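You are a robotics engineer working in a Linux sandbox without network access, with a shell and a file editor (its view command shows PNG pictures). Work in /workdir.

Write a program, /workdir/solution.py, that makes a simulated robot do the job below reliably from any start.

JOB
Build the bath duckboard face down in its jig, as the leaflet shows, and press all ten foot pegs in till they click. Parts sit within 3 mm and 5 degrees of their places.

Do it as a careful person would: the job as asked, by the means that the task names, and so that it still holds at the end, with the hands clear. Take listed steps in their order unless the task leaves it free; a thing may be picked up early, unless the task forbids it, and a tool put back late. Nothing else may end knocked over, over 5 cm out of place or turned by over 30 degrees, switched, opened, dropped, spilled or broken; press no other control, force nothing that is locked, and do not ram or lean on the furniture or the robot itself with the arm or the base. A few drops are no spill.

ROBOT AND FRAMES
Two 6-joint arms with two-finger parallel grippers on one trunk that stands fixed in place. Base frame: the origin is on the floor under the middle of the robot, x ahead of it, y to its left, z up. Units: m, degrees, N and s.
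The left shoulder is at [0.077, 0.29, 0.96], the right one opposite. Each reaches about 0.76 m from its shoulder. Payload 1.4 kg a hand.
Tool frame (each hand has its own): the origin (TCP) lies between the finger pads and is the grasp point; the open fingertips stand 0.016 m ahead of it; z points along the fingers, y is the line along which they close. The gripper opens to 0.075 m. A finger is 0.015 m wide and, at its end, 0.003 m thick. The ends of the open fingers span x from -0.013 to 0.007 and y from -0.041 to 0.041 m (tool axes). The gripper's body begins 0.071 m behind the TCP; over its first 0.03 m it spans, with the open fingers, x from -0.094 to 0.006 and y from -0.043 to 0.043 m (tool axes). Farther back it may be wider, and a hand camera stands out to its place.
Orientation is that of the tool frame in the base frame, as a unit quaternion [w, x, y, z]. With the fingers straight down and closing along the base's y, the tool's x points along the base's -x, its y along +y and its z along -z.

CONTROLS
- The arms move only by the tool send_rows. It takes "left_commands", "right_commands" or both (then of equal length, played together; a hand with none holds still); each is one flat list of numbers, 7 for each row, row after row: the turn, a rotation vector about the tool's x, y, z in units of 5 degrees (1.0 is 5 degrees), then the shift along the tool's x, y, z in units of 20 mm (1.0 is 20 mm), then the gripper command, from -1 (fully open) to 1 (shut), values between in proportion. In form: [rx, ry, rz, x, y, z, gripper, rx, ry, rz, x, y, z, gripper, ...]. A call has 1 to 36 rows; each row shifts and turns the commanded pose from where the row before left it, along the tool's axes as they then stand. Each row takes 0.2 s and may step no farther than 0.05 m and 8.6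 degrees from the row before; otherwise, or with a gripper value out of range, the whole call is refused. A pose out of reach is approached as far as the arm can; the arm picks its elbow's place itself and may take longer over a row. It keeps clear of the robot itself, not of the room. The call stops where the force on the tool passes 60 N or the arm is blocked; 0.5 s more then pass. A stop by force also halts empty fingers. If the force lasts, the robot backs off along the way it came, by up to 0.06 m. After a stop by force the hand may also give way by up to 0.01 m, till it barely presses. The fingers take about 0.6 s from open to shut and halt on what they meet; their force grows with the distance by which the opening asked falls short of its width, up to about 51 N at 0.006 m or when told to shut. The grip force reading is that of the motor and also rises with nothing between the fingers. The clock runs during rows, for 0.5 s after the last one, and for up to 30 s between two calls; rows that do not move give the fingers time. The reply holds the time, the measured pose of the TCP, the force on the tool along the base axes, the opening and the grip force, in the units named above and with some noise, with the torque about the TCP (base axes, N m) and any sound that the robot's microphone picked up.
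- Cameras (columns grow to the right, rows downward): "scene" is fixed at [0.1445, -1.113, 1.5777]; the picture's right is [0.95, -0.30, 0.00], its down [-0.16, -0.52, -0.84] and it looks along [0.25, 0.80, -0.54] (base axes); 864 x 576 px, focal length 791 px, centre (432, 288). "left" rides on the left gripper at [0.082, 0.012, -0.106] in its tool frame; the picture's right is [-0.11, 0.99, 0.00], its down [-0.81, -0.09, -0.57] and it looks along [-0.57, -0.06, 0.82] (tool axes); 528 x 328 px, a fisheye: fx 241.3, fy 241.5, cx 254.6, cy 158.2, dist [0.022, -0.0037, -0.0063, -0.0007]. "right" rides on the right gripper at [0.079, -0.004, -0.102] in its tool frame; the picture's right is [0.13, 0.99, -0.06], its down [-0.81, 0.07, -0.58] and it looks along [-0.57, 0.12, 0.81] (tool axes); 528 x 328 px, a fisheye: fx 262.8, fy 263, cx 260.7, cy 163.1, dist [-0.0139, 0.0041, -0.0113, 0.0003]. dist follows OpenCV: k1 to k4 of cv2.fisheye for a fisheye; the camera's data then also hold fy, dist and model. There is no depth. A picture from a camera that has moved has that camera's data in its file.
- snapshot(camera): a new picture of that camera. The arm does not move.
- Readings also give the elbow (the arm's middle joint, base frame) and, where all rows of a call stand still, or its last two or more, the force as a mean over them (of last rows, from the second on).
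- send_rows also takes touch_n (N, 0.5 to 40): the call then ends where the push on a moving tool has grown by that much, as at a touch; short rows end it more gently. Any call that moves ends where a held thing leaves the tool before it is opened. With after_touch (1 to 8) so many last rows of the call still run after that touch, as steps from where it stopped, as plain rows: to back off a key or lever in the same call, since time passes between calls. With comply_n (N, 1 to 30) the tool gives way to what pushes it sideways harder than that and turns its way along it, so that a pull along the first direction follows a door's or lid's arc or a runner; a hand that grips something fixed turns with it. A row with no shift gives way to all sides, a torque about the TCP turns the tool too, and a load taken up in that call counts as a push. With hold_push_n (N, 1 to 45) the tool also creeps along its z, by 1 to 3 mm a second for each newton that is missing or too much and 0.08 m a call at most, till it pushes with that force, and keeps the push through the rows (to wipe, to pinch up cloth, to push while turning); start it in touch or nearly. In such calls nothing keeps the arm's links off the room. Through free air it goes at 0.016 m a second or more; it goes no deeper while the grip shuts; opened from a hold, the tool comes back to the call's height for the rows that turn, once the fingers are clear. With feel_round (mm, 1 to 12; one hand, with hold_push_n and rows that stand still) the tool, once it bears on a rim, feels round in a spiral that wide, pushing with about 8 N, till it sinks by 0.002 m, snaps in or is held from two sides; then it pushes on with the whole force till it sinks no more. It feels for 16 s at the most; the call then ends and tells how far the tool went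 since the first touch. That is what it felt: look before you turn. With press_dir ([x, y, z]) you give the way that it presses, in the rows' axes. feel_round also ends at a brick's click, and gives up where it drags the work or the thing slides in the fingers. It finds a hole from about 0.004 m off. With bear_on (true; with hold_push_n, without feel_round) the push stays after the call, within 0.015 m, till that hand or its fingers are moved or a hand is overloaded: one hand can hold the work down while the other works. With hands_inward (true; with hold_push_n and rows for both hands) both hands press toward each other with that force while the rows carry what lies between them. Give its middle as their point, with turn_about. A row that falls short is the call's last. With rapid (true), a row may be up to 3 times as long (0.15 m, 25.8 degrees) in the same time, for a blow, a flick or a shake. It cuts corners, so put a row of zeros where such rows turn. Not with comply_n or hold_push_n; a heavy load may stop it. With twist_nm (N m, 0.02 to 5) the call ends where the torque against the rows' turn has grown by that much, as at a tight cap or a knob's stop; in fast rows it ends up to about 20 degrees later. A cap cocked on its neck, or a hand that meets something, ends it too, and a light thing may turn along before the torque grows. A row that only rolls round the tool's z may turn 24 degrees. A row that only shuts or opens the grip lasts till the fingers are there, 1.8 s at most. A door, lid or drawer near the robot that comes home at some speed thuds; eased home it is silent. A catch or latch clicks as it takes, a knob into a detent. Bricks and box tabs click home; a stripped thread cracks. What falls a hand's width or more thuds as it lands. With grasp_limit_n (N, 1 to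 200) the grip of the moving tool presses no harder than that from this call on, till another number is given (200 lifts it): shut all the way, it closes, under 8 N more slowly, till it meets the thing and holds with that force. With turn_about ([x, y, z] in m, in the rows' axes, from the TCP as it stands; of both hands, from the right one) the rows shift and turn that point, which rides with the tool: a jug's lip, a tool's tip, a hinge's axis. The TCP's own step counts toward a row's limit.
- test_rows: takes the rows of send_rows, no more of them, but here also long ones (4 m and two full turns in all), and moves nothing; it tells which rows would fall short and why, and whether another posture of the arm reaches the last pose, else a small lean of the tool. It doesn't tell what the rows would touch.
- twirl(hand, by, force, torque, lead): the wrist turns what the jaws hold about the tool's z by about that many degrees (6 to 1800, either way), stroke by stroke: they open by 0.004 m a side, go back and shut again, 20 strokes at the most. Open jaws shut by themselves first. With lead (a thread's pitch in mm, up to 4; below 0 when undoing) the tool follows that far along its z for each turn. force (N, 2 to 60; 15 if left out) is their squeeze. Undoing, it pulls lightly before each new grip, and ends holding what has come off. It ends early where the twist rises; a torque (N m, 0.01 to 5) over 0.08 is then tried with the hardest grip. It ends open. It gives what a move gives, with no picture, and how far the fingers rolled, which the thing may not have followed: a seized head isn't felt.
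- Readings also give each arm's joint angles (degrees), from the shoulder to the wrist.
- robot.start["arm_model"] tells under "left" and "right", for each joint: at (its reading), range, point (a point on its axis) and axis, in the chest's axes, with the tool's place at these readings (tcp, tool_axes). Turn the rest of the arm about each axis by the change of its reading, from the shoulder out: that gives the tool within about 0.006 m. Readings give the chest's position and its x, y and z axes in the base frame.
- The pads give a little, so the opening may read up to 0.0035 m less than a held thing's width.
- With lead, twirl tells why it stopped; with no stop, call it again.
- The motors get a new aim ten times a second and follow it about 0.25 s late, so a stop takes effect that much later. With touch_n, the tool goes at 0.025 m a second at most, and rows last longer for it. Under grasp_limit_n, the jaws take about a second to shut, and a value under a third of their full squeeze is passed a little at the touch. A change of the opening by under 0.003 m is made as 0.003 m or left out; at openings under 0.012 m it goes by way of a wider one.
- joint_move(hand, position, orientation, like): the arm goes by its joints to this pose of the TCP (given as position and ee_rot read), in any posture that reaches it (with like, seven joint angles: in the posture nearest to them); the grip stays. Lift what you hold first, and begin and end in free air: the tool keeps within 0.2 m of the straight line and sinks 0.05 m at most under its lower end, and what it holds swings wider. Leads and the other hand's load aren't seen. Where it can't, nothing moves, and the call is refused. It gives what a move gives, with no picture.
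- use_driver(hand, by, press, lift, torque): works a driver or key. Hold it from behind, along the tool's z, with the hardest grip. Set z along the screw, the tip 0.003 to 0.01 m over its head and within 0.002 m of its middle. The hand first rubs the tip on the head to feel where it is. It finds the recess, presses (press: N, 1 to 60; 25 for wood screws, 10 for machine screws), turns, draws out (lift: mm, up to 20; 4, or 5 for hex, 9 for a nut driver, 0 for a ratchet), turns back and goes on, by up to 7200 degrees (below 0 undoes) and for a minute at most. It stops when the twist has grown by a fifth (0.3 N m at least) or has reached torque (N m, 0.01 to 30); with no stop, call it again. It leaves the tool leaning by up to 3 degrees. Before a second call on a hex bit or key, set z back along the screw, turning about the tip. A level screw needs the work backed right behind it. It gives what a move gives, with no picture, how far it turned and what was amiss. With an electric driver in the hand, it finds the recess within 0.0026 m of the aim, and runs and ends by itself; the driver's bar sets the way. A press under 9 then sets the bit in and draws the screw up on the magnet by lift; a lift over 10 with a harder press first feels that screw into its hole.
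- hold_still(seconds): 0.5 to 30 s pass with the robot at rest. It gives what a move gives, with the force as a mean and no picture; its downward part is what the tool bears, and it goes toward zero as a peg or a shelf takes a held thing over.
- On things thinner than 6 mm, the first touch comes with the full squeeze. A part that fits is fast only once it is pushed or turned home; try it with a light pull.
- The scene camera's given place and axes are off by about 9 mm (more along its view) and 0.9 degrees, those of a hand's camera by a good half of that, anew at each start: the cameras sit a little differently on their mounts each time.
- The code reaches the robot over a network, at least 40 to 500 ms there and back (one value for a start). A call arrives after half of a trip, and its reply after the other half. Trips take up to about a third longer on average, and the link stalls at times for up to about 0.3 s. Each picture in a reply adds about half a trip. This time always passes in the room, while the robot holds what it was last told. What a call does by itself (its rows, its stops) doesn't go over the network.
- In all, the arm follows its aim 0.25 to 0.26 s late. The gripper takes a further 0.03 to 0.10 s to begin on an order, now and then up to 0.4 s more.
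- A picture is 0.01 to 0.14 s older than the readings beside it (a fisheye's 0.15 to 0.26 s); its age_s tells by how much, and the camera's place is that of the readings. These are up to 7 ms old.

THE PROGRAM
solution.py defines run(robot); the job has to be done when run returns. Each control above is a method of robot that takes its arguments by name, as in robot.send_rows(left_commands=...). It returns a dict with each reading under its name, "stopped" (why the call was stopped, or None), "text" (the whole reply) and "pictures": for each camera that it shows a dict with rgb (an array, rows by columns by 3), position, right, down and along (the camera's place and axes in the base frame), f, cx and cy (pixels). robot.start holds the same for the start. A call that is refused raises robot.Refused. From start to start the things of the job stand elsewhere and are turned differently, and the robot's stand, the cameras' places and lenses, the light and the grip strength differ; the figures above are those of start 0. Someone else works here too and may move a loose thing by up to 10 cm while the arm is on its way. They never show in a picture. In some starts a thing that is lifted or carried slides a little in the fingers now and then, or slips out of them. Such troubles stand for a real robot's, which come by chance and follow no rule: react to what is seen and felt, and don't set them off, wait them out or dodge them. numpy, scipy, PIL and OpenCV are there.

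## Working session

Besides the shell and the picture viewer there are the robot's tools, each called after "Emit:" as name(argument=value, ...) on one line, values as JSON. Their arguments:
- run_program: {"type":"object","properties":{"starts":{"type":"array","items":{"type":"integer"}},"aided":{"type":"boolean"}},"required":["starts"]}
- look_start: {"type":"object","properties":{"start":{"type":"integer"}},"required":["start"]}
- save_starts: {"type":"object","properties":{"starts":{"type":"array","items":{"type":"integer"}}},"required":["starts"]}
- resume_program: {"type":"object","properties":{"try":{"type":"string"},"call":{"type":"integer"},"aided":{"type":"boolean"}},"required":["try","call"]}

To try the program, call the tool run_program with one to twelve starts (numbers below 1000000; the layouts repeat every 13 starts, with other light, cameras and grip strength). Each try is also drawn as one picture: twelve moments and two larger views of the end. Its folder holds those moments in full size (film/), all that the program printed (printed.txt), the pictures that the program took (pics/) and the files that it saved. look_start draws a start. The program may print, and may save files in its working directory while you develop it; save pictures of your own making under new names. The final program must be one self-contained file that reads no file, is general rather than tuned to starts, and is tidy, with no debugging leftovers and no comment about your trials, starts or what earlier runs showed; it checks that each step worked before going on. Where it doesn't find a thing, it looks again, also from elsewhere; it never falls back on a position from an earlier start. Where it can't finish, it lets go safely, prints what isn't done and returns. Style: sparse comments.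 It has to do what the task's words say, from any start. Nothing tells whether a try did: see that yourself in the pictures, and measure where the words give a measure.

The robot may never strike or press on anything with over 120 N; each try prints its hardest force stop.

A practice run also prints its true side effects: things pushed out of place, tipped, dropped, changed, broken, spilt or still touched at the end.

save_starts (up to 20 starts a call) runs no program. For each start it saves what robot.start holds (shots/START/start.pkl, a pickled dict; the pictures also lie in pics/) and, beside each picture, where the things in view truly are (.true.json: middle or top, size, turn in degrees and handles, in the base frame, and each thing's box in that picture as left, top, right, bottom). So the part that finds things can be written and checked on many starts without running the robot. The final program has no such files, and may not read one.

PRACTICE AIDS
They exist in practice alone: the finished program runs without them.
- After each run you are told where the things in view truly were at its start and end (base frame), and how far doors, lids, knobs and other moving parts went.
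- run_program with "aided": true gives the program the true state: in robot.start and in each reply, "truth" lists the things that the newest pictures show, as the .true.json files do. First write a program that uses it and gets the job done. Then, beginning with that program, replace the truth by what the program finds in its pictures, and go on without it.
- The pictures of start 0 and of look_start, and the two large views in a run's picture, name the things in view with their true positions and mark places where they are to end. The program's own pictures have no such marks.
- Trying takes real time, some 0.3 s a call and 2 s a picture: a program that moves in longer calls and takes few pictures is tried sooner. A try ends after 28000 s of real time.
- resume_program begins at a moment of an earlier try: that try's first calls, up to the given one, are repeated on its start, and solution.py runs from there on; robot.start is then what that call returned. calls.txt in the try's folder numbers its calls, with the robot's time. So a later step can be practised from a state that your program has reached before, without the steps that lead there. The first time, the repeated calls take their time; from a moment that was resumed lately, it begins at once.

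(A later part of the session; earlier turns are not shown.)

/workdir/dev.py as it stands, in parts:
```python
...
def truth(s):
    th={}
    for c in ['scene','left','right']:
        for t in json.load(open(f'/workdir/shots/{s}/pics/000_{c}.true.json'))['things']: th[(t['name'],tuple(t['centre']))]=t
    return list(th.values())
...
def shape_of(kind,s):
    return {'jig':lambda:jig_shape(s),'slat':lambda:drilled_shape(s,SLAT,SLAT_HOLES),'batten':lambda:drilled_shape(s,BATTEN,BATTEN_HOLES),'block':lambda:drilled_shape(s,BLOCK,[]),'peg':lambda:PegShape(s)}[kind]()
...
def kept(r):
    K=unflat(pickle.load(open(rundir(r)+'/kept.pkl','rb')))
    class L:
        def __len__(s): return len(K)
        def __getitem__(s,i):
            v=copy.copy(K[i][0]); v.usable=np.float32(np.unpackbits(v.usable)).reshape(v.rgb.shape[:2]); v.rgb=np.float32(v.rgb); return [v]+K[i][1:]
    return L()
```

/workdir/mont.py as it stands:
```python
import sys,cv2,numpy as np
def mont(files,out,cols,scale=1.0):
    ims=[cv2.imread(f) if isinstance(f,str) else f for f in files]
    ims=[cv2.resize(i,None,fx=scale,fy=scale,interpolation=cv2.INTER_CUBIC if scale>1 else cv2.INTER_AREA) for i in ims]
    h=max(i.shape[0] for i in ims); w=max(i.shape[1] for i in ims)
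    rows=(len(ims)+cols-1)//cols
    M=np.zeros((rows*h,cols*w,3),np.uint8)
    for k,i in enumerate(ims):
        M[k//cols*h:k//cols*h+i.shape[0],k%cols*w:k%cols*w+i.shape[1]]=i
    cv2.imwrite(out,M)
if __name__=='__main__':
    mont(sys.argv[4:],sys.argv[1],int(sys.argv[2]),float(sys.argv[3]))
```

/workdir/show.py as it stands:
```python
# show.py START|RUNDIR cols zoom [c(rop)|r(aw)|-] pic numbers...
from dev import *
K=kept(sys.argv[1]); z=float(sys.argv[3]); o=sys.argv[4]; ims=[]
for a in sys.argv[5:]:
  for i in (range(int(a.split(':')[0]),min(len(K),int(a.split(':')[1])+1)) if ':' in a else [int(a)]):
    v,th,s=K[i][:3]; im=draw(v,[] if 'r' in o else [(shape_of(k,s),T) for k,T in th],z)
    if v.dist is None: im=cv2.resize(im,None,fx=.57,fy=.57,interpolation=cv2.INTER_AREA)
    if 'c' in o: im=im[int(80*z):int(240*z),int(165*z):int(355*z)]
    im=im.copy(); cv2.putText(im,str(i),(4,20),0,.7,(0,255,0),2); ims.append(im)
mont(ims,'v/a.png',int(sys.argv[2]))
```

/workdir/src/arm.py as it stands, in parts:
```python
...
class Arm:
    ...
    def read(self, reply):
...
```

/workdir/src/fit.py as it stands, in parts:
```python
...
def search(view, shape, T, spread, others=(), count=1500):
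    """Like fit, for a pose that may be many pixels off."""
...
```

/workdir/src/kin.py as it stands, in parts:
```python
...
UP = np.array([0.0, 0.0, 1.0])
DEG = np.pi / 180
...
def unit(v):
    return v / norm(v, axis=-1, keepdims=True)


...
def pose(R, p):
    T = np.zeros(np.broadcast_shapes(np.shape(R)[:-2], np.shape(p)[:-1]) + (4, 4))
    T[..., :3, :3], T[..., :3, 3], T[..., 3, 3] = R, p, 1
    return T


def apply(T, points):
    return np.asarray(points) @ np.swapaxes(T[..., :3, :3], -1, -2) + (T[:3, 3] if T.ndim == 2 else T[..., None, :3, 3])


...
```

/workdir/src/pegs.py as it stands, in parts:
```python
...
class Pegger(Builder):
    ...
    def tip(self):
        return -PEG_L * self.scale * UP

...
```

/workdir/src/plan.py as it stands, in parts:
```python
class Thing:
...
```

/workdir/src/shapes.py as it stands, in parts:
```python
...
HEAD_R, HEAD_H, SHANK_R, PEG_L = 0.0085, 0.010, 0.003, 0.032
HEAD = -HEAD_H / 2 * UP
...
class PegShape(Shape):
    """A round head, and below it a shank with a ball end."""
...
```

View /workdir/v/a.png

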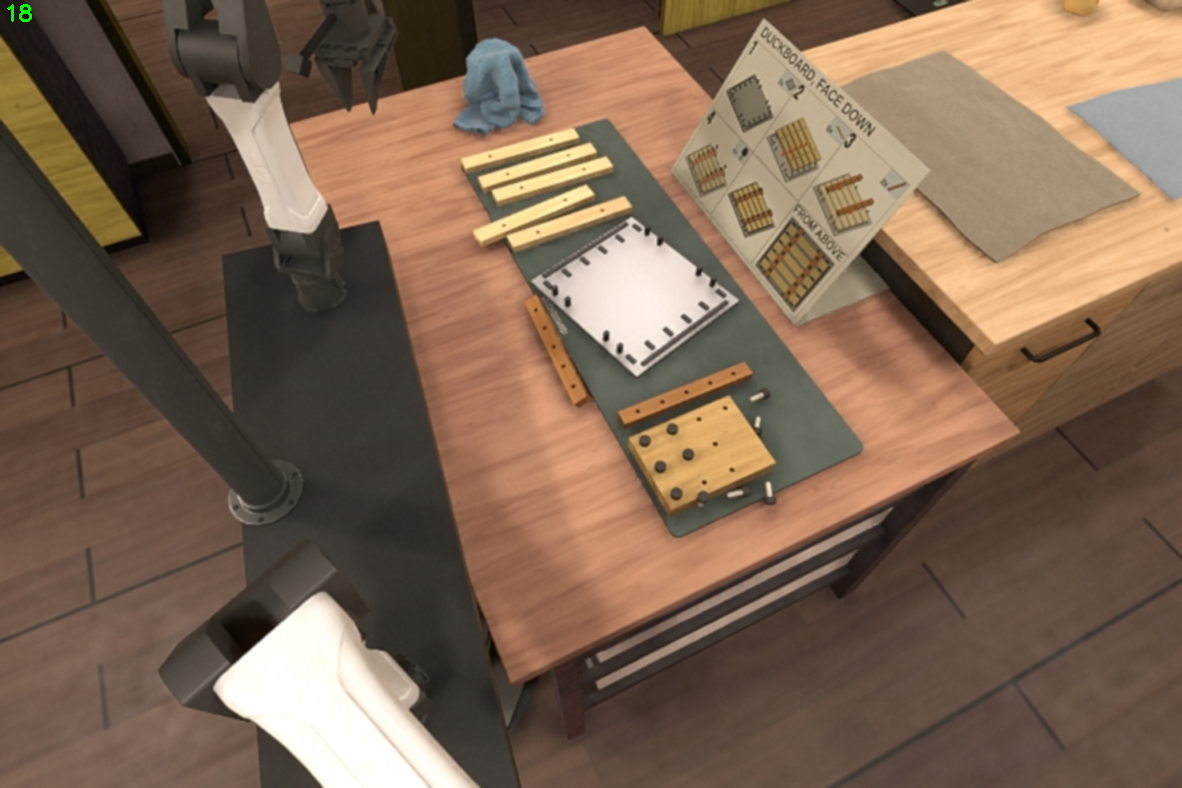

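```bash
cd /workdir && grep -nE "found|plain|plan|FAILED|MOVED|block" runs/045_start140/notes.txt | head -60; ls runs/045_start140; python - <<'E'
import json
from dev import *
for t in truth(10):
    if 'slat' in t['name'] or 'batten' in t['name']: print(t['name'],t['centre'],t.get('yaw'))
E
```

```text
1:c0 t0 p-1 MOVED
22:c51 t184 p18 found batten [536.6 33.8 759.3] 6.32 1.00
23:c51 t184 p18 found slat [478.2 436.6 758.7] 7.37 1.00
24:c51 t184 p18 found slat [424.4 477.5 758.6] 13.07 0.99
25:c51 t184 p18 found batten [371.5 178.1 758.5] 94.60 0.85
26:c51 t184 p18 block 0.97 56 [515.5 -70.8 772.6] 7.76
27:c51 t184 p18 plain slat 1 1.00 [481.4 534.6 755.7] 6.14
29:c54 t196 p19 found slat [481.1 556.3 758.8] 5.88 1.00
30:c54 t196 p19 found slat [465.4 602.4 758.7] 7.21 1.00
31:c54 t196 p19 plain slat 2 0.66 [672.0 464.4 775.7] 97.47
33:c56 t204 p20 plain slat 1 0.85 [479.6 350.9 772.1] 23.64
35:c59 t214 p21 plain slat 2 0.89 [686.8 330.4 776.1] 95.80
36:c59 t214 p21 plan slat 4 left 1.08 0 tilt -10.00 along 0.01 roll 0.00 face 0
57:c75 t255 p27 plan slat 3 left 0.26 0 tilt 10.00 along -0.01 roll 0.00 face 0
73:c89 t292 p32 plan slat 2 left 0.15 0 tilt 5.00 along -0.01 roll 0.00 face 0
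89:c103 t327 p37 plan slat 1 left 0.17 0 tilt 10.00 along -0.00 roll 0.00 face 0
105:c117 t362 p42 plan slat 0 left inf 0 tilt -23.97 along -0.07 roll 0.00 face 2
107:c119 t369 p43 found batten [536.3 34.0 759.6] 6.37 1.00
108:c119 t369 p43 found batten [371.3 178.2 758.8] 94.63 0.86
109:c119 t369 p43 plain slat 1 0.79 [597.2 -250.3 759.0] 7.28
112:c122 t380 p44 plain slat 1 0.00 [724.4 -375.5 755.5] 135.94
114:c124 t387 p45 plain slat 1 0.77 [596.4 -250.6 759.9] 7.25
117:c127 t397 p46 plain slat 1 0.00 [720.5 -376.4 755.6] 136.67
119:c131 t414 p47 plain slat 2 0.87 [710.8 205.0 769.1] 97.20
121:c133 t419 p48 plain slat 2 0.83 [704.0 271.0 782.7] 97.46
122:c133 t419 p48 plan slat 0 left inf 0 tilt -23.97 along -0.07 roll 0.00 face 2
124:c135 t428 p49 found batten [536.3 34.0 759.6] 6.38 1.00
125:c135 t428 p49 found batten [371.3 178.2 758.9] 94.65 0.88
126:c135 t428 p49 plain slat 1 0.77 [596.7 -250.4 759.5] 7.24
129:c138 t438 p50 plain slat 1 0.00 [729.5 -375.3 758.5] 136.36
131:c140 t446 p51 plain slat 1 0.77 [596.3 -250.6 759.8] 7.21
134:c143 t456 p52 plain slat 1 0.00 [743.4 -393.0 760.9] 139.68
136:c147 t472 p53 plain slat 1 0.77 [583.1 139.1 775.1] 23.24
138:c150 t486 p54 plain slat 1 0.24 [788.1 -560.2 765.8] 107.64
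140:c152 t491 p55 plain slat 2 0.87 [706.0 227.6 775.5] 97.66
142:c155 t504 p56 plain slat 2 0.87 [699.1 301.0 784.3] 97.62
143:c155 t504 p56 plan slat 0 left inf 0 tilt -23.97 along -0.07 roll 0.00 face 2
145:c157 t514 p57 found batten [536.2 34.0 759.7] 6.37 1.00
146:c157 t514 p57 found batten [371.2 177.6 759.8] 94.60 0.87
147:c157 t514 p57 plain slat 1 0.77 [596.0 -250.5 760.1] 7.24
150:c160 t524 p58 plain slat 1 0.00 [779.8 -430.6 777.1] 140.76
152:c162 t531 p59 plain slat 1 0.79 [597.0 -250.5 760.5] 7.21
155:c165 t541 p60 plain slat 1 0.00 [718.2 -377.9 759.0] 135.98
157:c169 t557 p61 plain slat 1 0.79 [582.9 139.1 775.4] 23.17
159:c172 t571 p62 plain slat 1 0.35 [622.7 156.8 757.8] 23.00
161:c174 t576 p63 plain slat 2 0.83 [706.1 227.3 775.8] 97.79
163:c177 t589 p64 plain slat 2 0.84 [700.8 291.9 782.6] 97.47
164:c177 t589 p64 plan slat 0 left inf 0 tilt -23.97 along -0.07 roll 0.00 face 2
166:c179 t598 p65 found batten [536.2 34.1 759.6] 6.24 1.00
167:c179 t598 p65 found batten [371.1 177.6 759.9] 94.63 0.87
168:c179 t598 p65 plain slat 1 0.76 [596.1 -250.4 760.1] 7.24
171:c182 t608 p66 plain slat 1 0.00 [769.6 -419.7 780.0] 140.80
173:c184 t616 p67 plain slat 1 0.76 [596.8 -250.4 760.8] 7.21
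176:c187 t626 p68 plain slat 1 0.00 [762.7 -411.7 770.4] 134.06
178:c191 t642 p69 plain slat 2 0.80 [709.7 205.7 770.7] 97.18
180:c193 t648 p70 plain slat 2 0.86 [706.9 243.9 783.3] 97.49
181:c193 t648 p70 plan slat 0 left inf 0 tilt -23.97 along -0.07 roll 0.00 face 2
183:c195 t657 p71 found batten [536.2 34.1 759.6] 6.23 1.00
184:c195 t657 p71 found batten [371.3 178.2 759.0] 94.61 0.86
185:c195 t657 p71 plain slat 1 0.76 [596.1 -250.2 759.9] 7.26
calls.txt
film
film.png
kept.pkl
notes.txt
pics
printed.txt
solution.py
cypress slat [0.48, 0.435, 0.751] -173.0
cypress slat [0.427, 0.476, 0.751] -167.0
cypress slat [0.484, 0.553, 0.751] -174.0
cypress slat [0.468, 0.599, 0.751] -173.0
cypress slat [0.45, 0.657, 0.751] -175.0
notched batten [0.376, 0.177, 0.749] 5.0
notched batten [0.535, 0.029, 0.753] 96.0
```

```bash
cd /workdir && grep -h "plain" runs/042_*/notes.txt | head -20; echo; for r in runs/043_* runs/045_*; do echo $r $(grep -c plain $r/notes.txt); done; python - <<'E'
from dev import *
for s in range(13):
    th=truth(s); z0=[t for t in th if 'jig' in t['name']][0]['foot_top_z'][0]
    print(s,'maxy slat',max(t['centre'][1] for t in th if 'slat' in t['name']),[(t['name'][:14],t['centre'][:2],round(t['foot_top_z'][1]-z0,2)) for t in th if not any(k in t['name'] for k in('slat','batten','peg','jig','mat')) and 'foot_top_z' in t and 0.1<t['centre'][0]<0.9 and -0.7<t['centre'][1]<1.0 and t['foot_top_z'][1]>z0+0.03])
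E
```

```text
c1 t0 p0 plain slat 2 1.00 [280.7 -3.7 754.8] 89.66
c4 t810 p1 plain slat 2 1.00 [280.1 0.50 747.2] 89.85
c89 t1104 p20 plain batten 1 0.92 [330.4 -4.7 766.1] 90.32
c92 t1115 p21 plain batten 1 0.92 [332.2 -0.22 757.8] 90.09

runs/043_start121 0
runs/043_start122 0
runs/043_start123 0
runs/043_start124 0
runs/043_start125 0
runs/043_start128 0
runs/043_start130 0
runs/043_start131 0
runs/045_start132 0
runs/045_start133 0
runs/045_start137 0
runs/045_start139 0
runs/045_start140 138
runs/045_start142 0
runs/045_start143 0
runs/045_start144 0
0 maxy slat 0.454 []
1 maxy slat 0.393 []
2 maxy slat 0.284 []
3 maxy slat 0.47 []
4 maxy slat 0.556 []
5 maxy slat 0.618 []
6 maxy slat 0.502 []
7 maxy slat 0.529 []
8 maxy slat 0.584 []
9 maxy slat 0.502 []
10 maxy slat 0.657 []
11 maxy slat 0.492 []
12 maxy slat 0.417 []
```

```bash
cd /workdir && python sm.py 045 132 | cut -c1-2500; grep -n "HOP" runs/045_start132/notes.txt | cut -c1-120
```

```text
== 132 MOVED  | c49 s0r 6 m4 z-1.0 | c68 s1l 0 | c81 s1r 2 m2 z-0.5 | c100 s2l 0 FAILED it is not where it was 49.00 
 c108 p34 s2l 0.51 STOP stopped in row 8 (left hand): the held thing left  FAILED stopped in row 8 (left hand): the held thing left  
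 c119 p36 s2l 0.61 | c131 s2r 0 m2 z0.3 | c147 s3l 3 m3 z-0.5 | c165 s4l 3 m3 z-0.6 | c183 b1r 1 m2 z0.1 | c203 b0r 0 m2 z-0.6 | c229 p72 Lr t15 l0 o32>lay-by w14 | c246 p74 Ll t-35 l0 o32>1 w14 x1 STOP stopped in row 8 (left hand): the arm was blocked; FAILED stopped in row 8 (left hand): the arm was blocked; 
 c273 p78 Lr t20 l0 o32>lay-by w14 | c290 p80 Ll t-35 l0 o32>0 w14 x1 snap15 z0.4 | c307 p83 Ur t25 l0 o32>2 w14 x1 snap15 z-3.5 | c325 p86 Ur t20 l0 o32>9 w14 x1 snap15 z-1.5 | c342 p89 Ur t20 l0 o32>8 w14 x2 snap22 z-0.4 | c364 p92 Ur t20 l0 o32>6 w14 x1 snap15 z-2.4 | c380 p95 Ur t20 l0 o32>7 w14 x1 snap15 z-2.5 | c396 p98 Ur t20 l0 o32>3 w14 x2 snap22 z-2.0 | c418 p101 Lr t44 l-8 o32>4 w5 x1 snapNone z3.2 | c443 p105 Ur t20 l0 o32>4 FAILED the peg is not in its hole 30.40 
 c456 p110 Lr t15 l0 o32>lay-by w14 | c470 p112 Lr t-35 l0 o32>5 w14 x2 snap15 z-1.4 | c491 p115 Lr t-5 l0 o32>lay-by w16 | c507 p117 Ll t-35 l0 o32>1 w14 x2 snap15 z-0.5
236:c229 t688 p72 HOP L [525.5 -394.2 752.1] right tilt 15.00 lean 0.00 open 32.00 lay-by
249:c246 t747 p74 HOP L [288.6 62.9 747.4] left tilt -35.00 lean 0.00 open 32.00 1
283:c273 t833 p78 HOP L [520.4 -455.9 752.6] right tilt 20.00 lean 0.00 open 32.00 lay-by
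297:c290 t892 p80 HOP L [287.8 71.1 748.0] left tilt -35.00 lean 0.00 open 32.00 0
323:c307 t947 p83 HOP U [342.0 -404.3 779.3] right tilt 25.00 lean 0.00 open 32.00 2
347:c325 t1001 p86 HOP U [310.3 -444.0 779.4] right tilt 20.00 lean 0.00 open 32.00 9
370:c342 t1048 p89 HOP U [353.2 -360.8 779.4] right tilt 20.00 lean 0.00 open 32.00 8
399:c364 t1105 p92 HOP U [384.9 -415.3 779.4] right tilt 20.00 lean 0.00 open 32.00 6
423:c380 t1148 p95 HOP U [373.6 -458.9 779.4] right tilt 20.00 lean 0.00 open 32.00 7
446:c396 t1191 p98 HOP U [396.0 -371.7 779.4] right tilt 20.00 lean 0.00 open 32.00 3
475:c418 t1250 p101 HOP L [573.5 -15.7 777.0] right tilt 44.45 lean -8.00 open 32.00 4
506:c443 t1318 p105 HOP U [473.1 -30.2 796.7] right tilt 20.00 lean 0.00 open 32.00 4
528:c456 t1358 p110 HOP L [412.1 -532.4 747.8] right tilt 15.00 lean 0.00 open 32.00 lay-by
542:c470 t1401 p112 HOP L [284.2 -78.0 748.8] right tilt -35.00 lean 0.00 open 32.00 5
570:c491 t1457 p115 HOP L [421.0 -498.9 753.2] right tilt -5.00 lean 0.00 open 32.00 lay-by
583:c507 t1511 p117 HOP L [287.2 75.0 747.2] left tilt -35.00 lean 0.00 open 32.00 1
```

```bash
cd /workdir && sed -n '249,282p;475,527p;605,640p' runs/045_start132/notes.txt | cut -c1-170; python - <<'E'
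from dev import *
for s in (10,5,8,4): print(s,[(t['name'][:14],t['centre'],t.get('size')) for t in truth(s) if not any(k in t['name'] for k in('slat','batten','peg','jig'))])
E
python show.py 045_start132 3 1.25 r 75 76 77 102 103 104 105 106 107 && echo ok
```

```text
c246 t747 p74 HOP L [288.6 62.9 747.4] left tilt -35.00 lean 0.00 open 32.00 1
c249 t766 p74   jig left 0.64 18 [-0.12 0.03 -0.09 -0.91 -0.36 1.1] 0.50
c249 t766 p74   slack left 0.66 19 [-0.05 -0.01 -0.74 -2.0 0.84 1.1] 0.50
c249 t766 p75   refit peg 0.97 56 [0.39 -0.55 0.00 -0.99 -0.59 -0.13]
c251 t772 p75 at grasp [0.40 0.52 0.23 1.9 -0.97 -0.04] dz 1.12
c252 t773 p75 closed 14.40
c252 t773 p75 hold [4.0 0.00 13.9] 56.50
c253 t776 p75 put 0.07 tilt 56.50 lean 0.00 q [-32.3 57.3 78.6 -14.1 -0.76 -4.4]
c256 t784 p75   jig left 0.83 24 [0.10 -0.12 -0.14 0.12 1.1 -0.47] 0.82
c256 t784 p75   slack left 0.79 23 [0.03 -0.05 -0.15 0.15 1.6 -0.21] 0.11
c256 t784 p76   refit peg 0.66 23 [-0.03 7.7 0.00 -1.8 -0.18 -0.91]
c256 t784 p76   refit batten 0.92 67 [-0.01 0.04 -0.22 0.77 -0.21 -0.66]
c256 t784 p76 hold [6.1 -0.18 12.3] 64.21
c256 t784 p76 put 0.01 tilt 64.21 lean 0.00 q [-28.3 57.7 84.9 -27.8 -17.6 4.4]
c258 t789 p76   jig left 0.52 15 [-0.03 0.00 -0.15 -0.61 0.37 0.01] 0.33
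c258 t789 p76   slack left 0.54 15 [0.01 -0.01 -0.31 -0.62 -0.24 -0.12] 0.05
c258 t789 p77   refit peg 0.49 17 [0.01 0.09 -0.00 -0.03 -0.02 -0.10]
c258 t789 p77   refit peg 0.54 21 [0.02 5.4 -0.00 -0.72 -0.03 -1.0]
c258 t789 p77   refit batten 0.73 66 [0.02 0.06 -0.01 0.24 0.02 0.29]
c258 t789 p77 hold [6.1 -0.18 12.3] 64.21
c259 t791 p77 try [0.00 0.00] [1.0 0.00] above [-2.2 0.79 4.6] landed [-0.53 0.33 -3.6]
c260 t793 p77 deeper [-1.5 1.9 -6.3]
c261 t796 p77 push 15 [-2.3 0.81 8.0] [-3.9 -0.04 17.2]  0
c262 t800 p77 push 19 [-3.4 0.49 4.2] [-1.1 1.2 19.3]  0
c263 t803 p77 push 22 [-2.4 0.69 4.9] [-5.5 -0.00 19.4]  0
c264 t807 p77 push 24 [-2.6 3.2 4.1] [-4.0 -0.18 18.6]  0
c265 t810 p77 push 24 [-2.8 0.27 4.0] [-0.75 -0.51 18.6]  0
c266 t812 p77 SAID stopped in row 8 (left hand): the arm was blocked; the commanded pose is now the measured one
c266 t812 p77 STOP stopped in row 8 (left hand): the arm was blocked; the commanded pose is now the measured one
c266 t812 p77 FAILED stopped in row 8 (left hand): the arm was blocked; the commanded pose is now the measured one 14.80
c273 t833 p77   jig right 0.82 64 [0.17 0.22 0.13 -0.94 0.96 -1.1] 2.03
c273 t833 p78   refit block 0.00 0 [0.00 0.00 0.00 0.00 0.00 0.00]
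c273 t833 p78 found peg L [579.1 -15.0 775.9] [0.97 0.18 -0.14] 0.65 39
c273 t833 p78 routes [4.4 4.4 4.4 4.4 4.3 4.0 10.1 12.1]
c418 t1250 p101 HOP L [573.5 -15.7 777.0] right tilt 44.45 lean -8.00 open 32.00 4
c420 t1259 p101   jig right 0.96 22 [0.16 0.15 -0.12 -0.88 1.3 -0.56] 1.83
c420 t1259 p101   slack right 0.91 21 [0.03 0.04 -0.14 -0.93 1.5 -0.52] 0.16
c420 t1259 p102   refit peg 0.59 16 [-0.56 0.34 0.00 -5.4 -1.2 0.12]
c422 t1265 p102 at grasp [-0.36 -1.1 0.52 -5.0 2.4 1.2] dz 2.31
c423 t1267 p102 closed 5.30
c423 t1267 p102 hold [10.4 0.00 14.0] -34.22
c424 t1269 p102 put 5.63 tilt -36.22 lean 2.00 q [16.4 48.2 95.0 22.4 34.3 111.9]
c427 t1278 p102   jig right 0.88 102 [0.06 0.00 0.07 -0.11 0.67 0.16] 0.65
c427 t1278 p103   refit peg 0.71 15 [-0.10 2.5 0.00 -0.30 -0.26 -0.45]
c427 t1278 p103   refit batten 0.98 51 [-0.00 0.00 -0.12 -0.17 -0.80 0.06]
c427 t1278 p103 hold [10.4 -0.00 14.0] -34.22
c427 t1278 p103 put 5.65 tilt -36.22 lean 2.00 q [16.5 48.2 95.0 22.5 34.3 112.0]
c429 t1282 p103   jig right 0.78 87 [-0.04 0.06 -0.11 -1.1 -0.27 0.21] 2.28
c429 t1282 p104   refit peg 0.57 12 [0.01 -0.03 0.00 -0.06 -0.02 0.00]
c429 t1282 p104   refit peg 0.71 15 [0.00 3.1 -0.00 0.11 0.10 -0.03]
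c429 t1282 p104   refit batten 1.00 53 [-0.00 0.01 -0.05 -0.35 0.06 0.08]
c429 t1282 p104 hold [10.4 0.00 14.0] -34.22
c430 t1284 p104 try [0.00 0.00] [1.0 0.00] above [-2.2 1.9 5.3] landed [-1.7 0.19 -10.1]
c431 t1286 p104 deeper [-3.5 -2.1 -16.9]
c432 t1289 p104 push 15 [-0.99 -10.0 -5.5] [-4.7 0.08 14.3]  0
c433 t1292 p104 push 19 [0.22 -13.0 -7.0] [-3.4 -0.44 18.2]  0
c434 t1296 p104 push 22 [-1.1 -13.5 -8.6] [-1.8 -0.62 21.6]  0
c435 t1299 p104 push 24 [-2.7 -13.9 -9.7] [-3.3 -0.89 22.1]  0
c436 t1302 p104 push 24 [-3.3 -14.4 -9.9] [-2.1 -0.41 22.8]  0
c437 t1305 p104 push 27 [-5.5 -14.8 -14.5] [-0.02 0.63 24.1]  0
c438 t1308 p104 push 27 [-5.5 -14.8 -13.7] [-2.4 -1.5 24.3]  0
c439 t1312 p104 push 31 [-7.2 -14.8 -16.7] [-5.5 -0.94 28.8]  0
c440 t1314 p104 eased [0.10 -6.6 3.2]
c441 t1314 p104   jig right 0.84 92 [0.22 0.13 0.16 0.89 1.9 -1.2] 2.63
c441 t1314 p105   refit peg 0.68 15 [0.38 8.7 0.00 1.1 0.45 8.0]
c443 t1318 p105 HOP U [473.1 -30.2 796.7] right tilt 20.00 lean 0.00 open 32.00 4
c446 t1330 p105   jig right 0.71 66 [0.15 -0.06 0.03 0.65 0.94 -0.88] 1.05
c446 t1330 p106   refit batten 0.92 47 [-0.01 0.00 0.01 0.18 0.79 -0.21]
c446 t1330 p106   refit peg 0.25 9 [0.10 0.24 0.00 -0.18 0.19 0.17]
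c446 t1330 p106 FAILED the peg is not in its hole 30.40
c450 t1340 p106   jig right 0.88 99 [0.12 0.35 -0.26 -2.9 0.81 -0.01] 3.79
c450 t1340 p107   refit block 0.00 0 [0.00 0.00 0.00 0.00 0.00 0.00]
c452 t1348 p107   jig right 0.00 0 [0.00 0.00 0.00 0.00 0.00 0.00] 0.00
c452 t1348 p107   slack right 0.00 0 [0.00 0.00 0.00 0.00 0.00 0.00] 0.00
c452 t1348 p108   refit block 0.79 42 [-0.02 0.01 0.08 0.18 -1.4 0.09]
c452 t1348 p108 found peg L [407.7 -536.1 747.8] [-0.73 -0.68 0.04] 0.98 57
c452 t1348 p108 found peg L [421.6 -504.8 751.6] [0.29 -0.96 0.04] 0.92 55
c454 t1354 p108   jig right 0.00 0 [0.00 0.00 0.00 0.00 0.00 0.00] 0.00
c454 t1354 p108   slack right 0.00 0 [0.00 0.00 0.00 0.00 0.00 0.00] 0.00
c454 t1354 p109   refit block 1.00 21 [-0.01 0.00 0.05 0.67 0.76 0.07]
c454 t1354 p109 found peg L [408.5 -536.4 749.2] [-0.73 -0.68 -0.01] 0.93 54
c456 t1358 p109   jig right 0.00 0 [0.00 0.00 0.00 0.00 0.00 0.00] 0.00
c456 t1358 p109   slack right 0.00 0 [0.00 0.00 0.00 0.00 0.00 0.00] 0.00
c456 t1358 p110   refit block 1.00 31 [-0.02 0.01 -0.03 -0.13 0.04 0.14]
c456 t1358 p110 found peg L [408.4 -535.8 747.9] [-0.73 -0.68 0.03] 0.97 58
c456 t1358 p110 found peg L [422.4 -503.7 753.3] [0.29 -0.96 0.01] 0.80 44
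c456 t1358 p110 routes [10.3 41.3]
c525 t1565 p120 eased [-3.3 1.0 -0.51]
c527 t1568 p120 CHECKPOINT peg9
c530 t1583 p120   jig right 0.00 0 [0.00 0.00 0.00 0.00 0.00 0.00] 0.00
c530 t1583 p120   slack right 0.00 0 [0.00 0.00 0.00 0.00 0.00 0.00] 0.00
c530 t1583 p121   refit block 0.75 41 [0.01 0.01 0.00 -0.86 -0.72 0.05]
c532 t1588 p121   jig right 0.00 0 [0.00 0.00 0.00 0.00 0.00 0.00] 0.00
c532 t1588 p121   slack right 0.00 0 [0.00 0.00 0.00 0.00 0.00 0.00] 0.00
c532 t1588 p122   refit block 0.81 34 [0.02 0.00 -0.00 -0.26 0.46 -0.13]
c534 t1593 p122   jig right 0.00 0 [0.00 0.00 0.00 0.00 0.00 0.00] 0.00
c534 t1593 p122   slack right 0.00 0 [0.00 0.00 0.00 0.00 0.00 0.00] 0.00
c534 t1593 p123   refit block 0.73 40 [0.01 0.04 -0.02 1.4 -0.10 0.14]
c536 t1598 p123   jig right 0.86 37 [0.38 0.00 0.08 0.29 2.7 -1.0] 2.45
c536 t1598 p124   refit block 1.00 39 [-0.00 0.00 0.11 0.41 2.4 0.18]
c538 t1604 p124   jig right 0.00 0 [0.00 0.00 0.00 0.00 0.00 0.00] 0.00
c538 t1604 p124   slack right 0.00 0 [0.00 0.00 0.00 0.00 0.00 0.00] 0.00
c538 t1604 p125   refit block 0.77 41 [0.01 0.05 -0.12 -0.07 -2.6 -0.21]
c540 t1610 p125   jig scene 0.73 182 [0.00 -0.05 0.08 0.11 0.36 -0.15] 0.98
c540 t1610 p126   refit block 1.00 58 [-0.18 0.05 -0.04 0.38 2.2 -0.04]
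c541 t1610 p126   jig scene 0.73 184 [-0.00 -0.05 0.02 0.02 0.08 -0.04] 0.24
c541 t1610 p127   refit block 1.00 58 [-0.18 0.05 -0.06 0.00 -0.08 0.02]
c544 t1630 p127   jig right 0.74 97 [0.12 0.09 0.01 -0.56 0.69 -0.24] 0.52
c544 t1630 p128   refit block 0.00 0 [0.00 0.00 0.00 0.00 0.00 0.00]
c546 t1636 p128   jig right 0.82 130 [-0.09 0.04 -0.00 0.07 -0.07 0.43] 0.46
c546 t1636 p129   refit block 0.00 0 [0.00 0.00 0.00 0.00 0.00 0.00]
c551 t1658 p129   jig left 0.82 122 [0.01 -0.11 0.06 0.52 -0.13 -0.26] 0.27
c551 t1658 p130   refit block 1.00 16 [-0.01 -0.00 -0.43 -0.27 -0.06 0.01]
c556 t1680 p130   jig right 0.86 123 [-0.03 -0.09 0.12 0.56 0.43 0.61] 0.83
c556 t1680 p131   refit block 1.00 28 [0.03 -0.02 0.56 0.80 0.54 -0.05]
c558 t1686 p131   jig right 0.89 109 [0.03 0.05 -0.12 -1.5 -0.12 -0.38] 2.30
c558 t1686 p132   refit block 1.00 17 [0.00 -0.01 0.01 -0.31 0.39 -0.00]
c560 t1694 p132   jig scene 0.73 182 [-0.00 -0.04 0.01 0.04 0.02 -0.04] 0.14
c560 t1694 p133   refit block 1.00 58 [-0.16 0.05 -0.20 -0.34 -1.0 0.05]
c561 t1694 p133   jig scene 0.73 183 [0.00 -0.04 0.01 0.03 0.01 -0.02] 0.13
c561 t1694 p134   refit block 1.00 58 [-0.14 0.04 -0.04 -0.00 -0.10 0.02]
c564 t1713 p134   jig left 0.70 111 [-0.05 0.00 -0.03 -0.09 0.03 0.52] 0.28
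c564 t1713 p135   refit block 1.00 10 [0.00 0.00 -0.03 0.64 0.04 0.00]
10 []
5 []
8 []
4 []
ok
```

View /workdir/v/a.png

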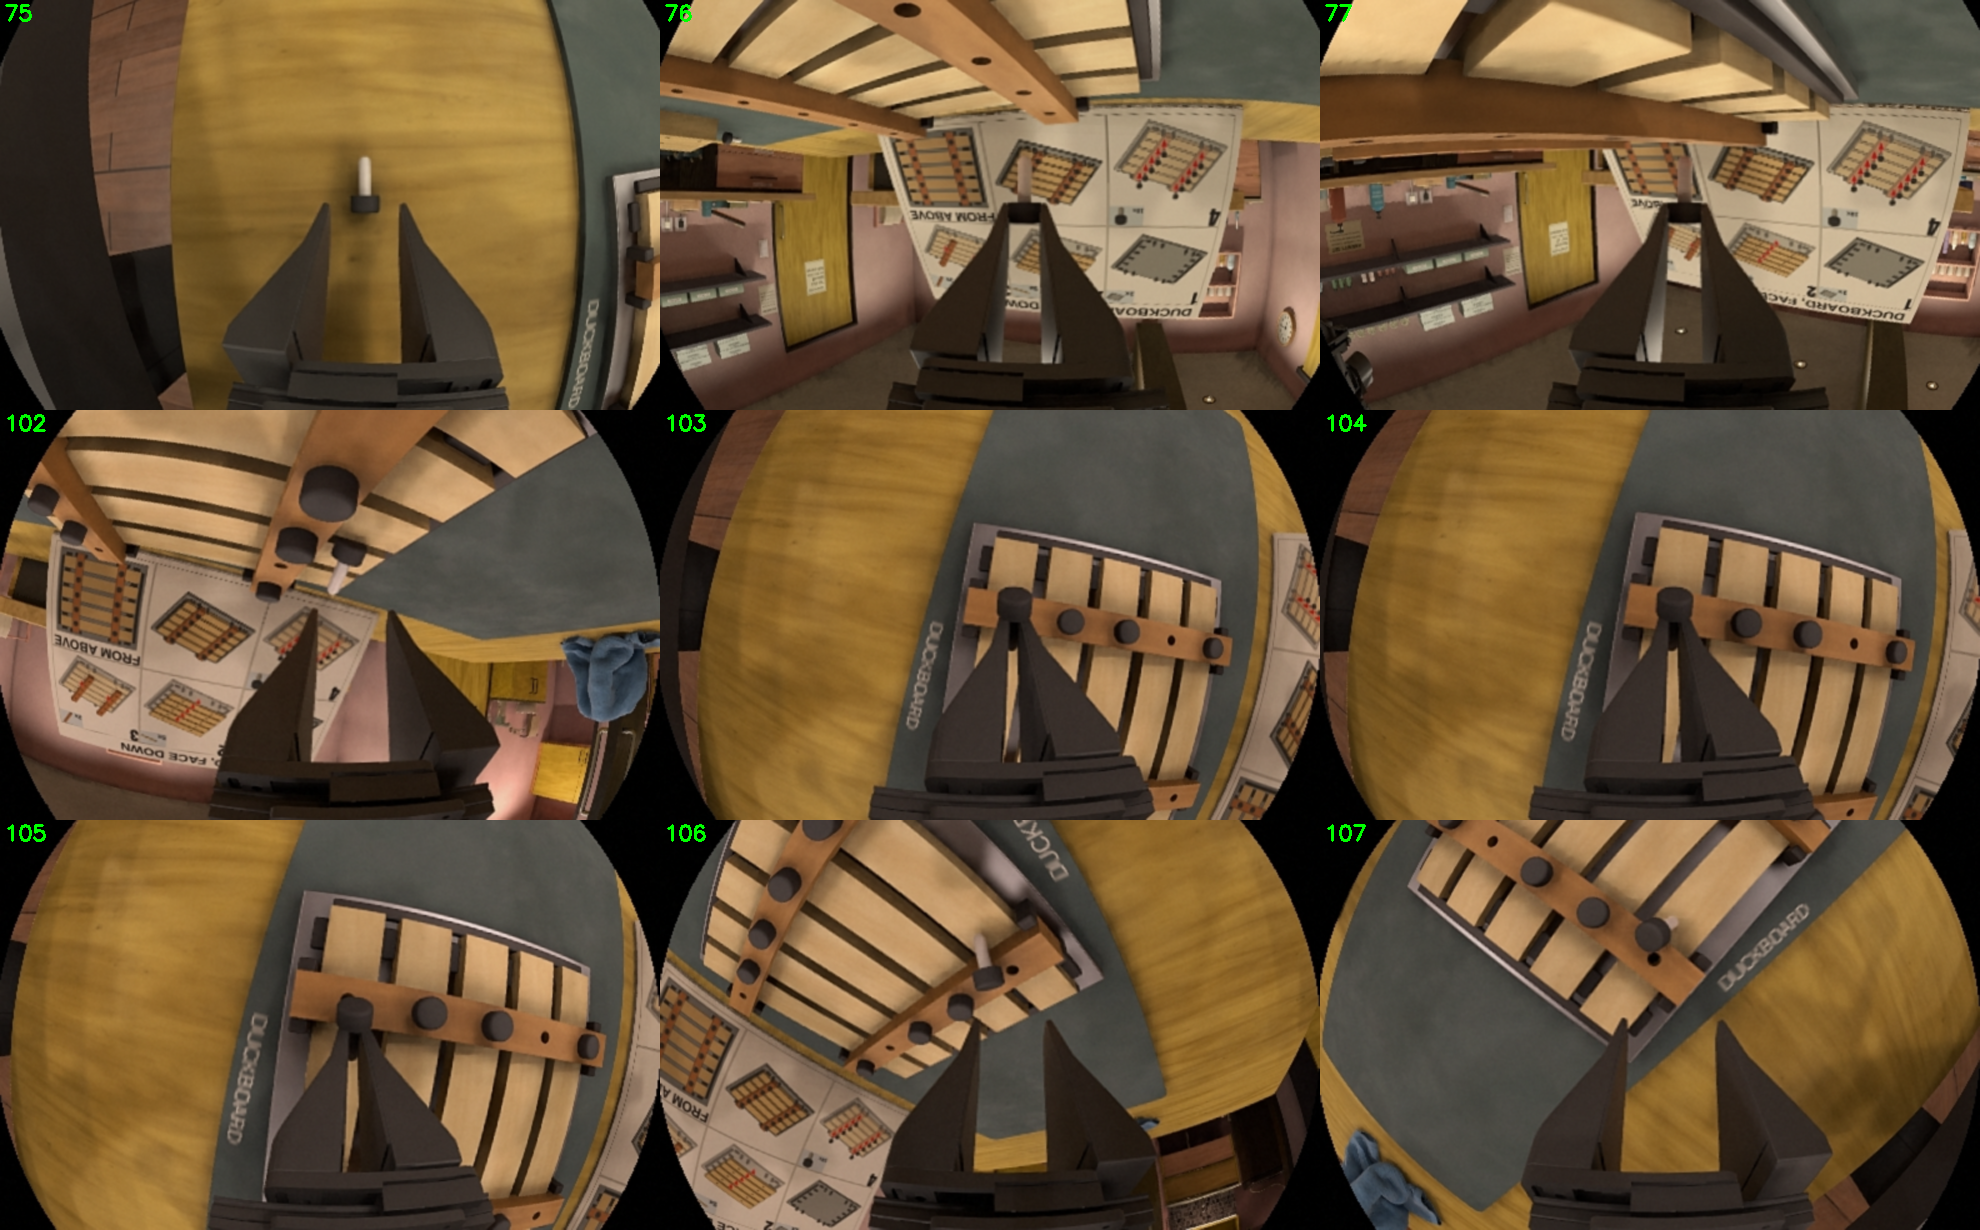

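```bash
cd /workdir && cat > t60.py <<'E'
import re,glob,numpy as np
rows=[]
for r in sorted(glob.glob('runs/036_*')+glob.glob('runs/043_*')+glob.glob('runs/045_*')):
    t=open(r+'/notes.txt').read()
    for h in t.split(' HOP ')[1:]:
        head=h.split('\n')[0]
        if 'lay-by' in head: continue
        holds=re.findall(r' hold \[(.*?)\] (\S+)',h)
        if len(holds)<3: continue
        after=h.split(' put ',1)[1]
        f=re.search(r'refit peg (\S+) (\d+) \[(.*?)\]',after)
        tries=re.findall(r' try \[(.*?)\].*landed \[(.*?)\]',h)
        deeper=re.findall(r'deeper \[(.*?)\]',h)
        a0,a1,a2=[float(x[1]) for x in holds[:3]]
        rows.append((head[0],r[5:],a0,a1-a0,a2-a0,float(f[1]),int(f[2]),len(tries),[float(x) for x in tries[-1][1].split()] if tries else None,float(deeper[-1].split()[2]) if deeper else None,'snap' in h))
for k in 'UL':
    R=[r for r in rows if r[0]==k]; d=np.array([r[4] for r in R])
    print(k,len(R),'dangle',np.percentile(d,[2,10,50,90,98]).round(1),'support',np.percentile([r[5] for r in R],[2,10,50]).round(2),'tries',np.bincount([r[7] for r in R]),'deeper',np.percentile([r[9] for r in R if r[9] and r[10]],[50,90,98,100]).round(1))
    for r in R:
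        if abs(r[4])>4 or r[7]>3 or not r[10] or r[9]>-8: print('  ',r[1],*[round(x,1) if isinstance(x,float) and abs(x)>1 else x for x in r[2:]])
E
python t60.py
```

```text
U 123 dangle [-3.  -1.7 -0.1  3.5  7.8] support [0.65 0.72 0.83] tries [ 0 95 19  5  2  1  1] deeper [-9.7 -8.7 -7.8 -7. ]
   036_start114 19.8 1.6 2.1 0.74 25 1 [-0.57, 0.49, -6.1] -7.0 True
   036_start114 20.1 2.3 2.7 0.79 30 1 [0.13, 0.42, -6.2] -7.5 True
   036_start114 29.5 5.6 4.8 0.72 29 4 [-1.0, 0.62, -5.9] -8.2 True
   036_start117 24.9 4.2 4.4 0.69 24 1 [-0.08, -0.53, -4.3] -11.1 True
   036_start117 19.5 10.8 10.8 0.69 25 2 [-2.6, 0.14, -4.0] -9.1 True
   036_start119 18.5 4.4 4.9 0.84 26 1 [-1.5, 0.21, -7.1] -9.6 True
   036_start120 19.9 9.2 9.1 0.79 26 2 [-3.3, -0.93, -6.7] -8.6 False
   043_start121 27.7 1.5 -4.1 0.79 27 1 [-1.3, 0.55, -6.3] -13.7 True
   043_start121 40.7 -2.0 -1.8 0.8 28 1 [-1.6, -0.59, -4.7] -11.8 False
   043_start122 29.5 0.0 -0.9200000000000017 0.56 19 4 [1.1, -0.52, -7.2] -10.3 True
   043_start123 35.2 -1.4 -1.0 0.85 35 1 [0.93, -1.6, -6.0] -7.8 True
   043_start128 19.4 2.6 2.8 0.84 27 1 [-0.59, 0.28, -5.9] -7.8 True
   045_start132 19.9 6.3 6.2 0.91 29 2 [-1.4, 1.3, -4.1] -14.0 True
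   045_start137 38.0 -1.5 -1.8 0.71 29 1 [0.88, 0.14, -4.5] -6.9 False
   045_start137 45.3 -1.2 -1.3 0.65 28 5 [1.7, 0.57, -4.2] -10.7 True
   045_start139 48.9 5.4 5.9 0.8 32 1 [1.3, 0.45, -4.3] -13.3 True
   045_start144 19.2 9.1 9.2 0.78 28 6 [-4.0, -1.1, -5.6] -10.1 True
L 82 dangle [-1.9 -0.5  0.5  2.3  6.6] support [0.58 0.67 0.79] tries [ 0 49 23  5  2  0  1  0  0  0  0  0  0  0  2] deeper [-9.7 -8.8 -8.3 -8.2]
   036_start116 58.2 0.0 0.05000000000000426 0.63 27 4 [-1.6, 1.5, -4.8] -9.4 True
   036_start117 56.5 11.7 11.7 0.72 28 1 [0.61, 1.6, -3.3] -6.2 False
   043_start121 48.6 0.14000000000000057 0.21999999999999886 0.89 31 14 [3.7, 2.9, 4.6] None False
   043_start121 53.7 2.0 2.3 0.88 37 14 [-3.0, -2.4, 4.4] None False
   043_start121 48.5 -0.09000000000000341 0.11999999999999744 0.77 33 4 [-2.0, -0.44, -5.5] -9.6 True
   043_start123 53.9 5.7 4.7 0.66 25 6 [-4.0, 0.72, -2.7] -9.1 True
   043_start125 -31.4 0.0 0.0 1.0 8 1 [-1.4, 0.16, -7.2] -19.6 False
   045_start132 56.5 7.7 7.7 0.66 23 1 [-0.53, 0.33, -3.6] -6.3 False
   045_start132 -34.2 0.0 0.0 0.71 15 1 [-1.7, 0.19, -10.1] -16.9 False
   045_start137 57.8 -0.8900000000000006 6.0 0.72 26 3 [-3.4, -0.21, -2.0] -9.6 True
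   045_start137 53.7 1.9 1.9 0.79 33 1 [0.62, -0.89, -6.2] -8.8 False
```

```bash
cd /workdir && cat > t61.py <<'E'
from dev import *
import re
out=[]
for r in sorted(glob.glob('runs/036_*')+glob.glob('runs/043_*')+glob.glob('runs/045_*')):
    t=open(r+'/notes.txt').read(); K=None
    for h in t.split(' HOP ')[1:]:
        head=h.split('\n')[0]
        if 'lay-by' in head: continue
        holds=re.findall(r'p(\d+) hold \[(.*?)\] (\S+)',h)
        if len(holds)<3: continue
        K=K or kept(r[5:])
        v,th,s,_,arms=K[int(holds[1][0])]; side='left' if 'left' in head else 'right'
        A=arms[side][0]; a=float(holds[0][2])*DEG; axis=-np.array([np.sin(a),0,np.cos(a)]); across=unit(np.cross([0,1,0],axis)); R=np.c_[across,np.cross(axis,across),axis]
        T=A@pose(R,np.array([float(x) for x in holds[0][1].split()])/1000-R@HEAD)
        others=[Thing(k,shape_of(k,s),TT) for k,TT in th if k!='peg']
        row=[]
        for sp in ([1,6,.1,2,.5,2],[1,2.5,.1,2,.5,2],[1,1.5,.1,1.5,.5,1.5]):
            f=search(v,PegShape(s),T,sp,others,300); tip=(apply(f.T,-PEG_L*s*UP)-apply(T,-PEG_L*s*UP))@T[:3,:3]*1000
            row+=[f.support,f.step[1]/DEG,tip[0]]
        tries=re.findall(r' try \[(.*?)\].*landed \[(.*?)\]',h)
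        out.append((head[0],r[5:],int(holds[1][0]),a/DEG,len(tries),float(tries[-1][1].split()[0]),'snap' in h,np.array(row)))
pickle.dump(out,open('t61.pkl','wb'))
for o in out:
    if abs(o[-1][1])>4: print(*o[:3],round(o[3]),*o[4:7],o[-1].round(2))
for k in 'UL':
    M=np.array([o[-1] for o in out if o[0]==k]); print(k,M.mean(0).round(2),M.std(0).round(2),(M[:,::3]>0.65).mean(0))
E
python t61.py
```

```text
U 036_start114 77 29 4 -1.0 True [ 0.72  5.58 -2.77  0.68  4.5  -2.35  0.55  0.04  0.38]
U 036_start116 92 20 1 -0.67 True [ 0.79  4.51 -0.03  0.79  1.1   0.89  0.76  0.63  0.88]
L 036_start116 118 58 1 0.77 True [ 0.85 -4.2   1.2   0.88 -0.02 -0.02  0.77 -0.81  0.48]
L 036_start117 77 57 1 0.61 False [ 0.72 11.82 -6.94  0.67  0.68 -0.02  0.69  0.35 -0.04]
U 036_start117 82 25 1 -0.08 True [ 0.75  4.46 -0.26  0.63  3.11 -0.98  0.54  0.57  0.29]
U 036_start117 85 20 2 -2.6 True [ 0.69 10.21 -4.36  0.59  2.2  -0.57  0.59  1.11  0.02]
U 036_start120 82 20 2 -3.3 False [ 0.82  9.6  -5.34  0.8   1.02  0.12  0.8   0.82  0.16]
L 043_start123 91 54 6 -4.0 True [ 0.67  5.7  -4.18  0.8   0.56 -0.39  0.83  0.31 -0.23]
L 045_start132 76 56 1 -0.53 False [ 0.73  7.45 -5.65  0.81 -0.35 -0.49  0.77 -0.32 -0.01]
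U 045_start132 91 19 2 -2.0 True [ 0.9   9.53 -5.58  0.8   1.63 -1.03  0.8   1.16 -0.92]
U 045_start132 100 20 2 -1.4 True [ 0.88  6.17 -3.47  0.91  1.62 -0.5   0.8   0.75 -1.03]
U 045_start143 84 20 1 0.56 True [ 0.88  4.74 -0.83  0.94  3.46 -0.49  0.62  0.46  0.29]
U 045_start144 101 19 6 -4.0 True [ 0.77  8.91 -4.09  0.72  1.84 -0.49  0.66  0.83 -0.02]
U [0.84 0.61 0.11 0.83 0.21 0.27 0.81 0.01 0.26] [0.09 2.49 1.42 0.1  1.41 0.98 0.1  0.78 0.64] [0.9837 0.9675 0.935 ]
L [ 0.79  0.58 -0.42  0.79  0.23 -0.18  0.78  0.21 -0.16] [0.09 2.01 1.3  0.1  0.83 0.73 0.1  0.52 0.53] [0.9512 0.9268 0.9024]
```

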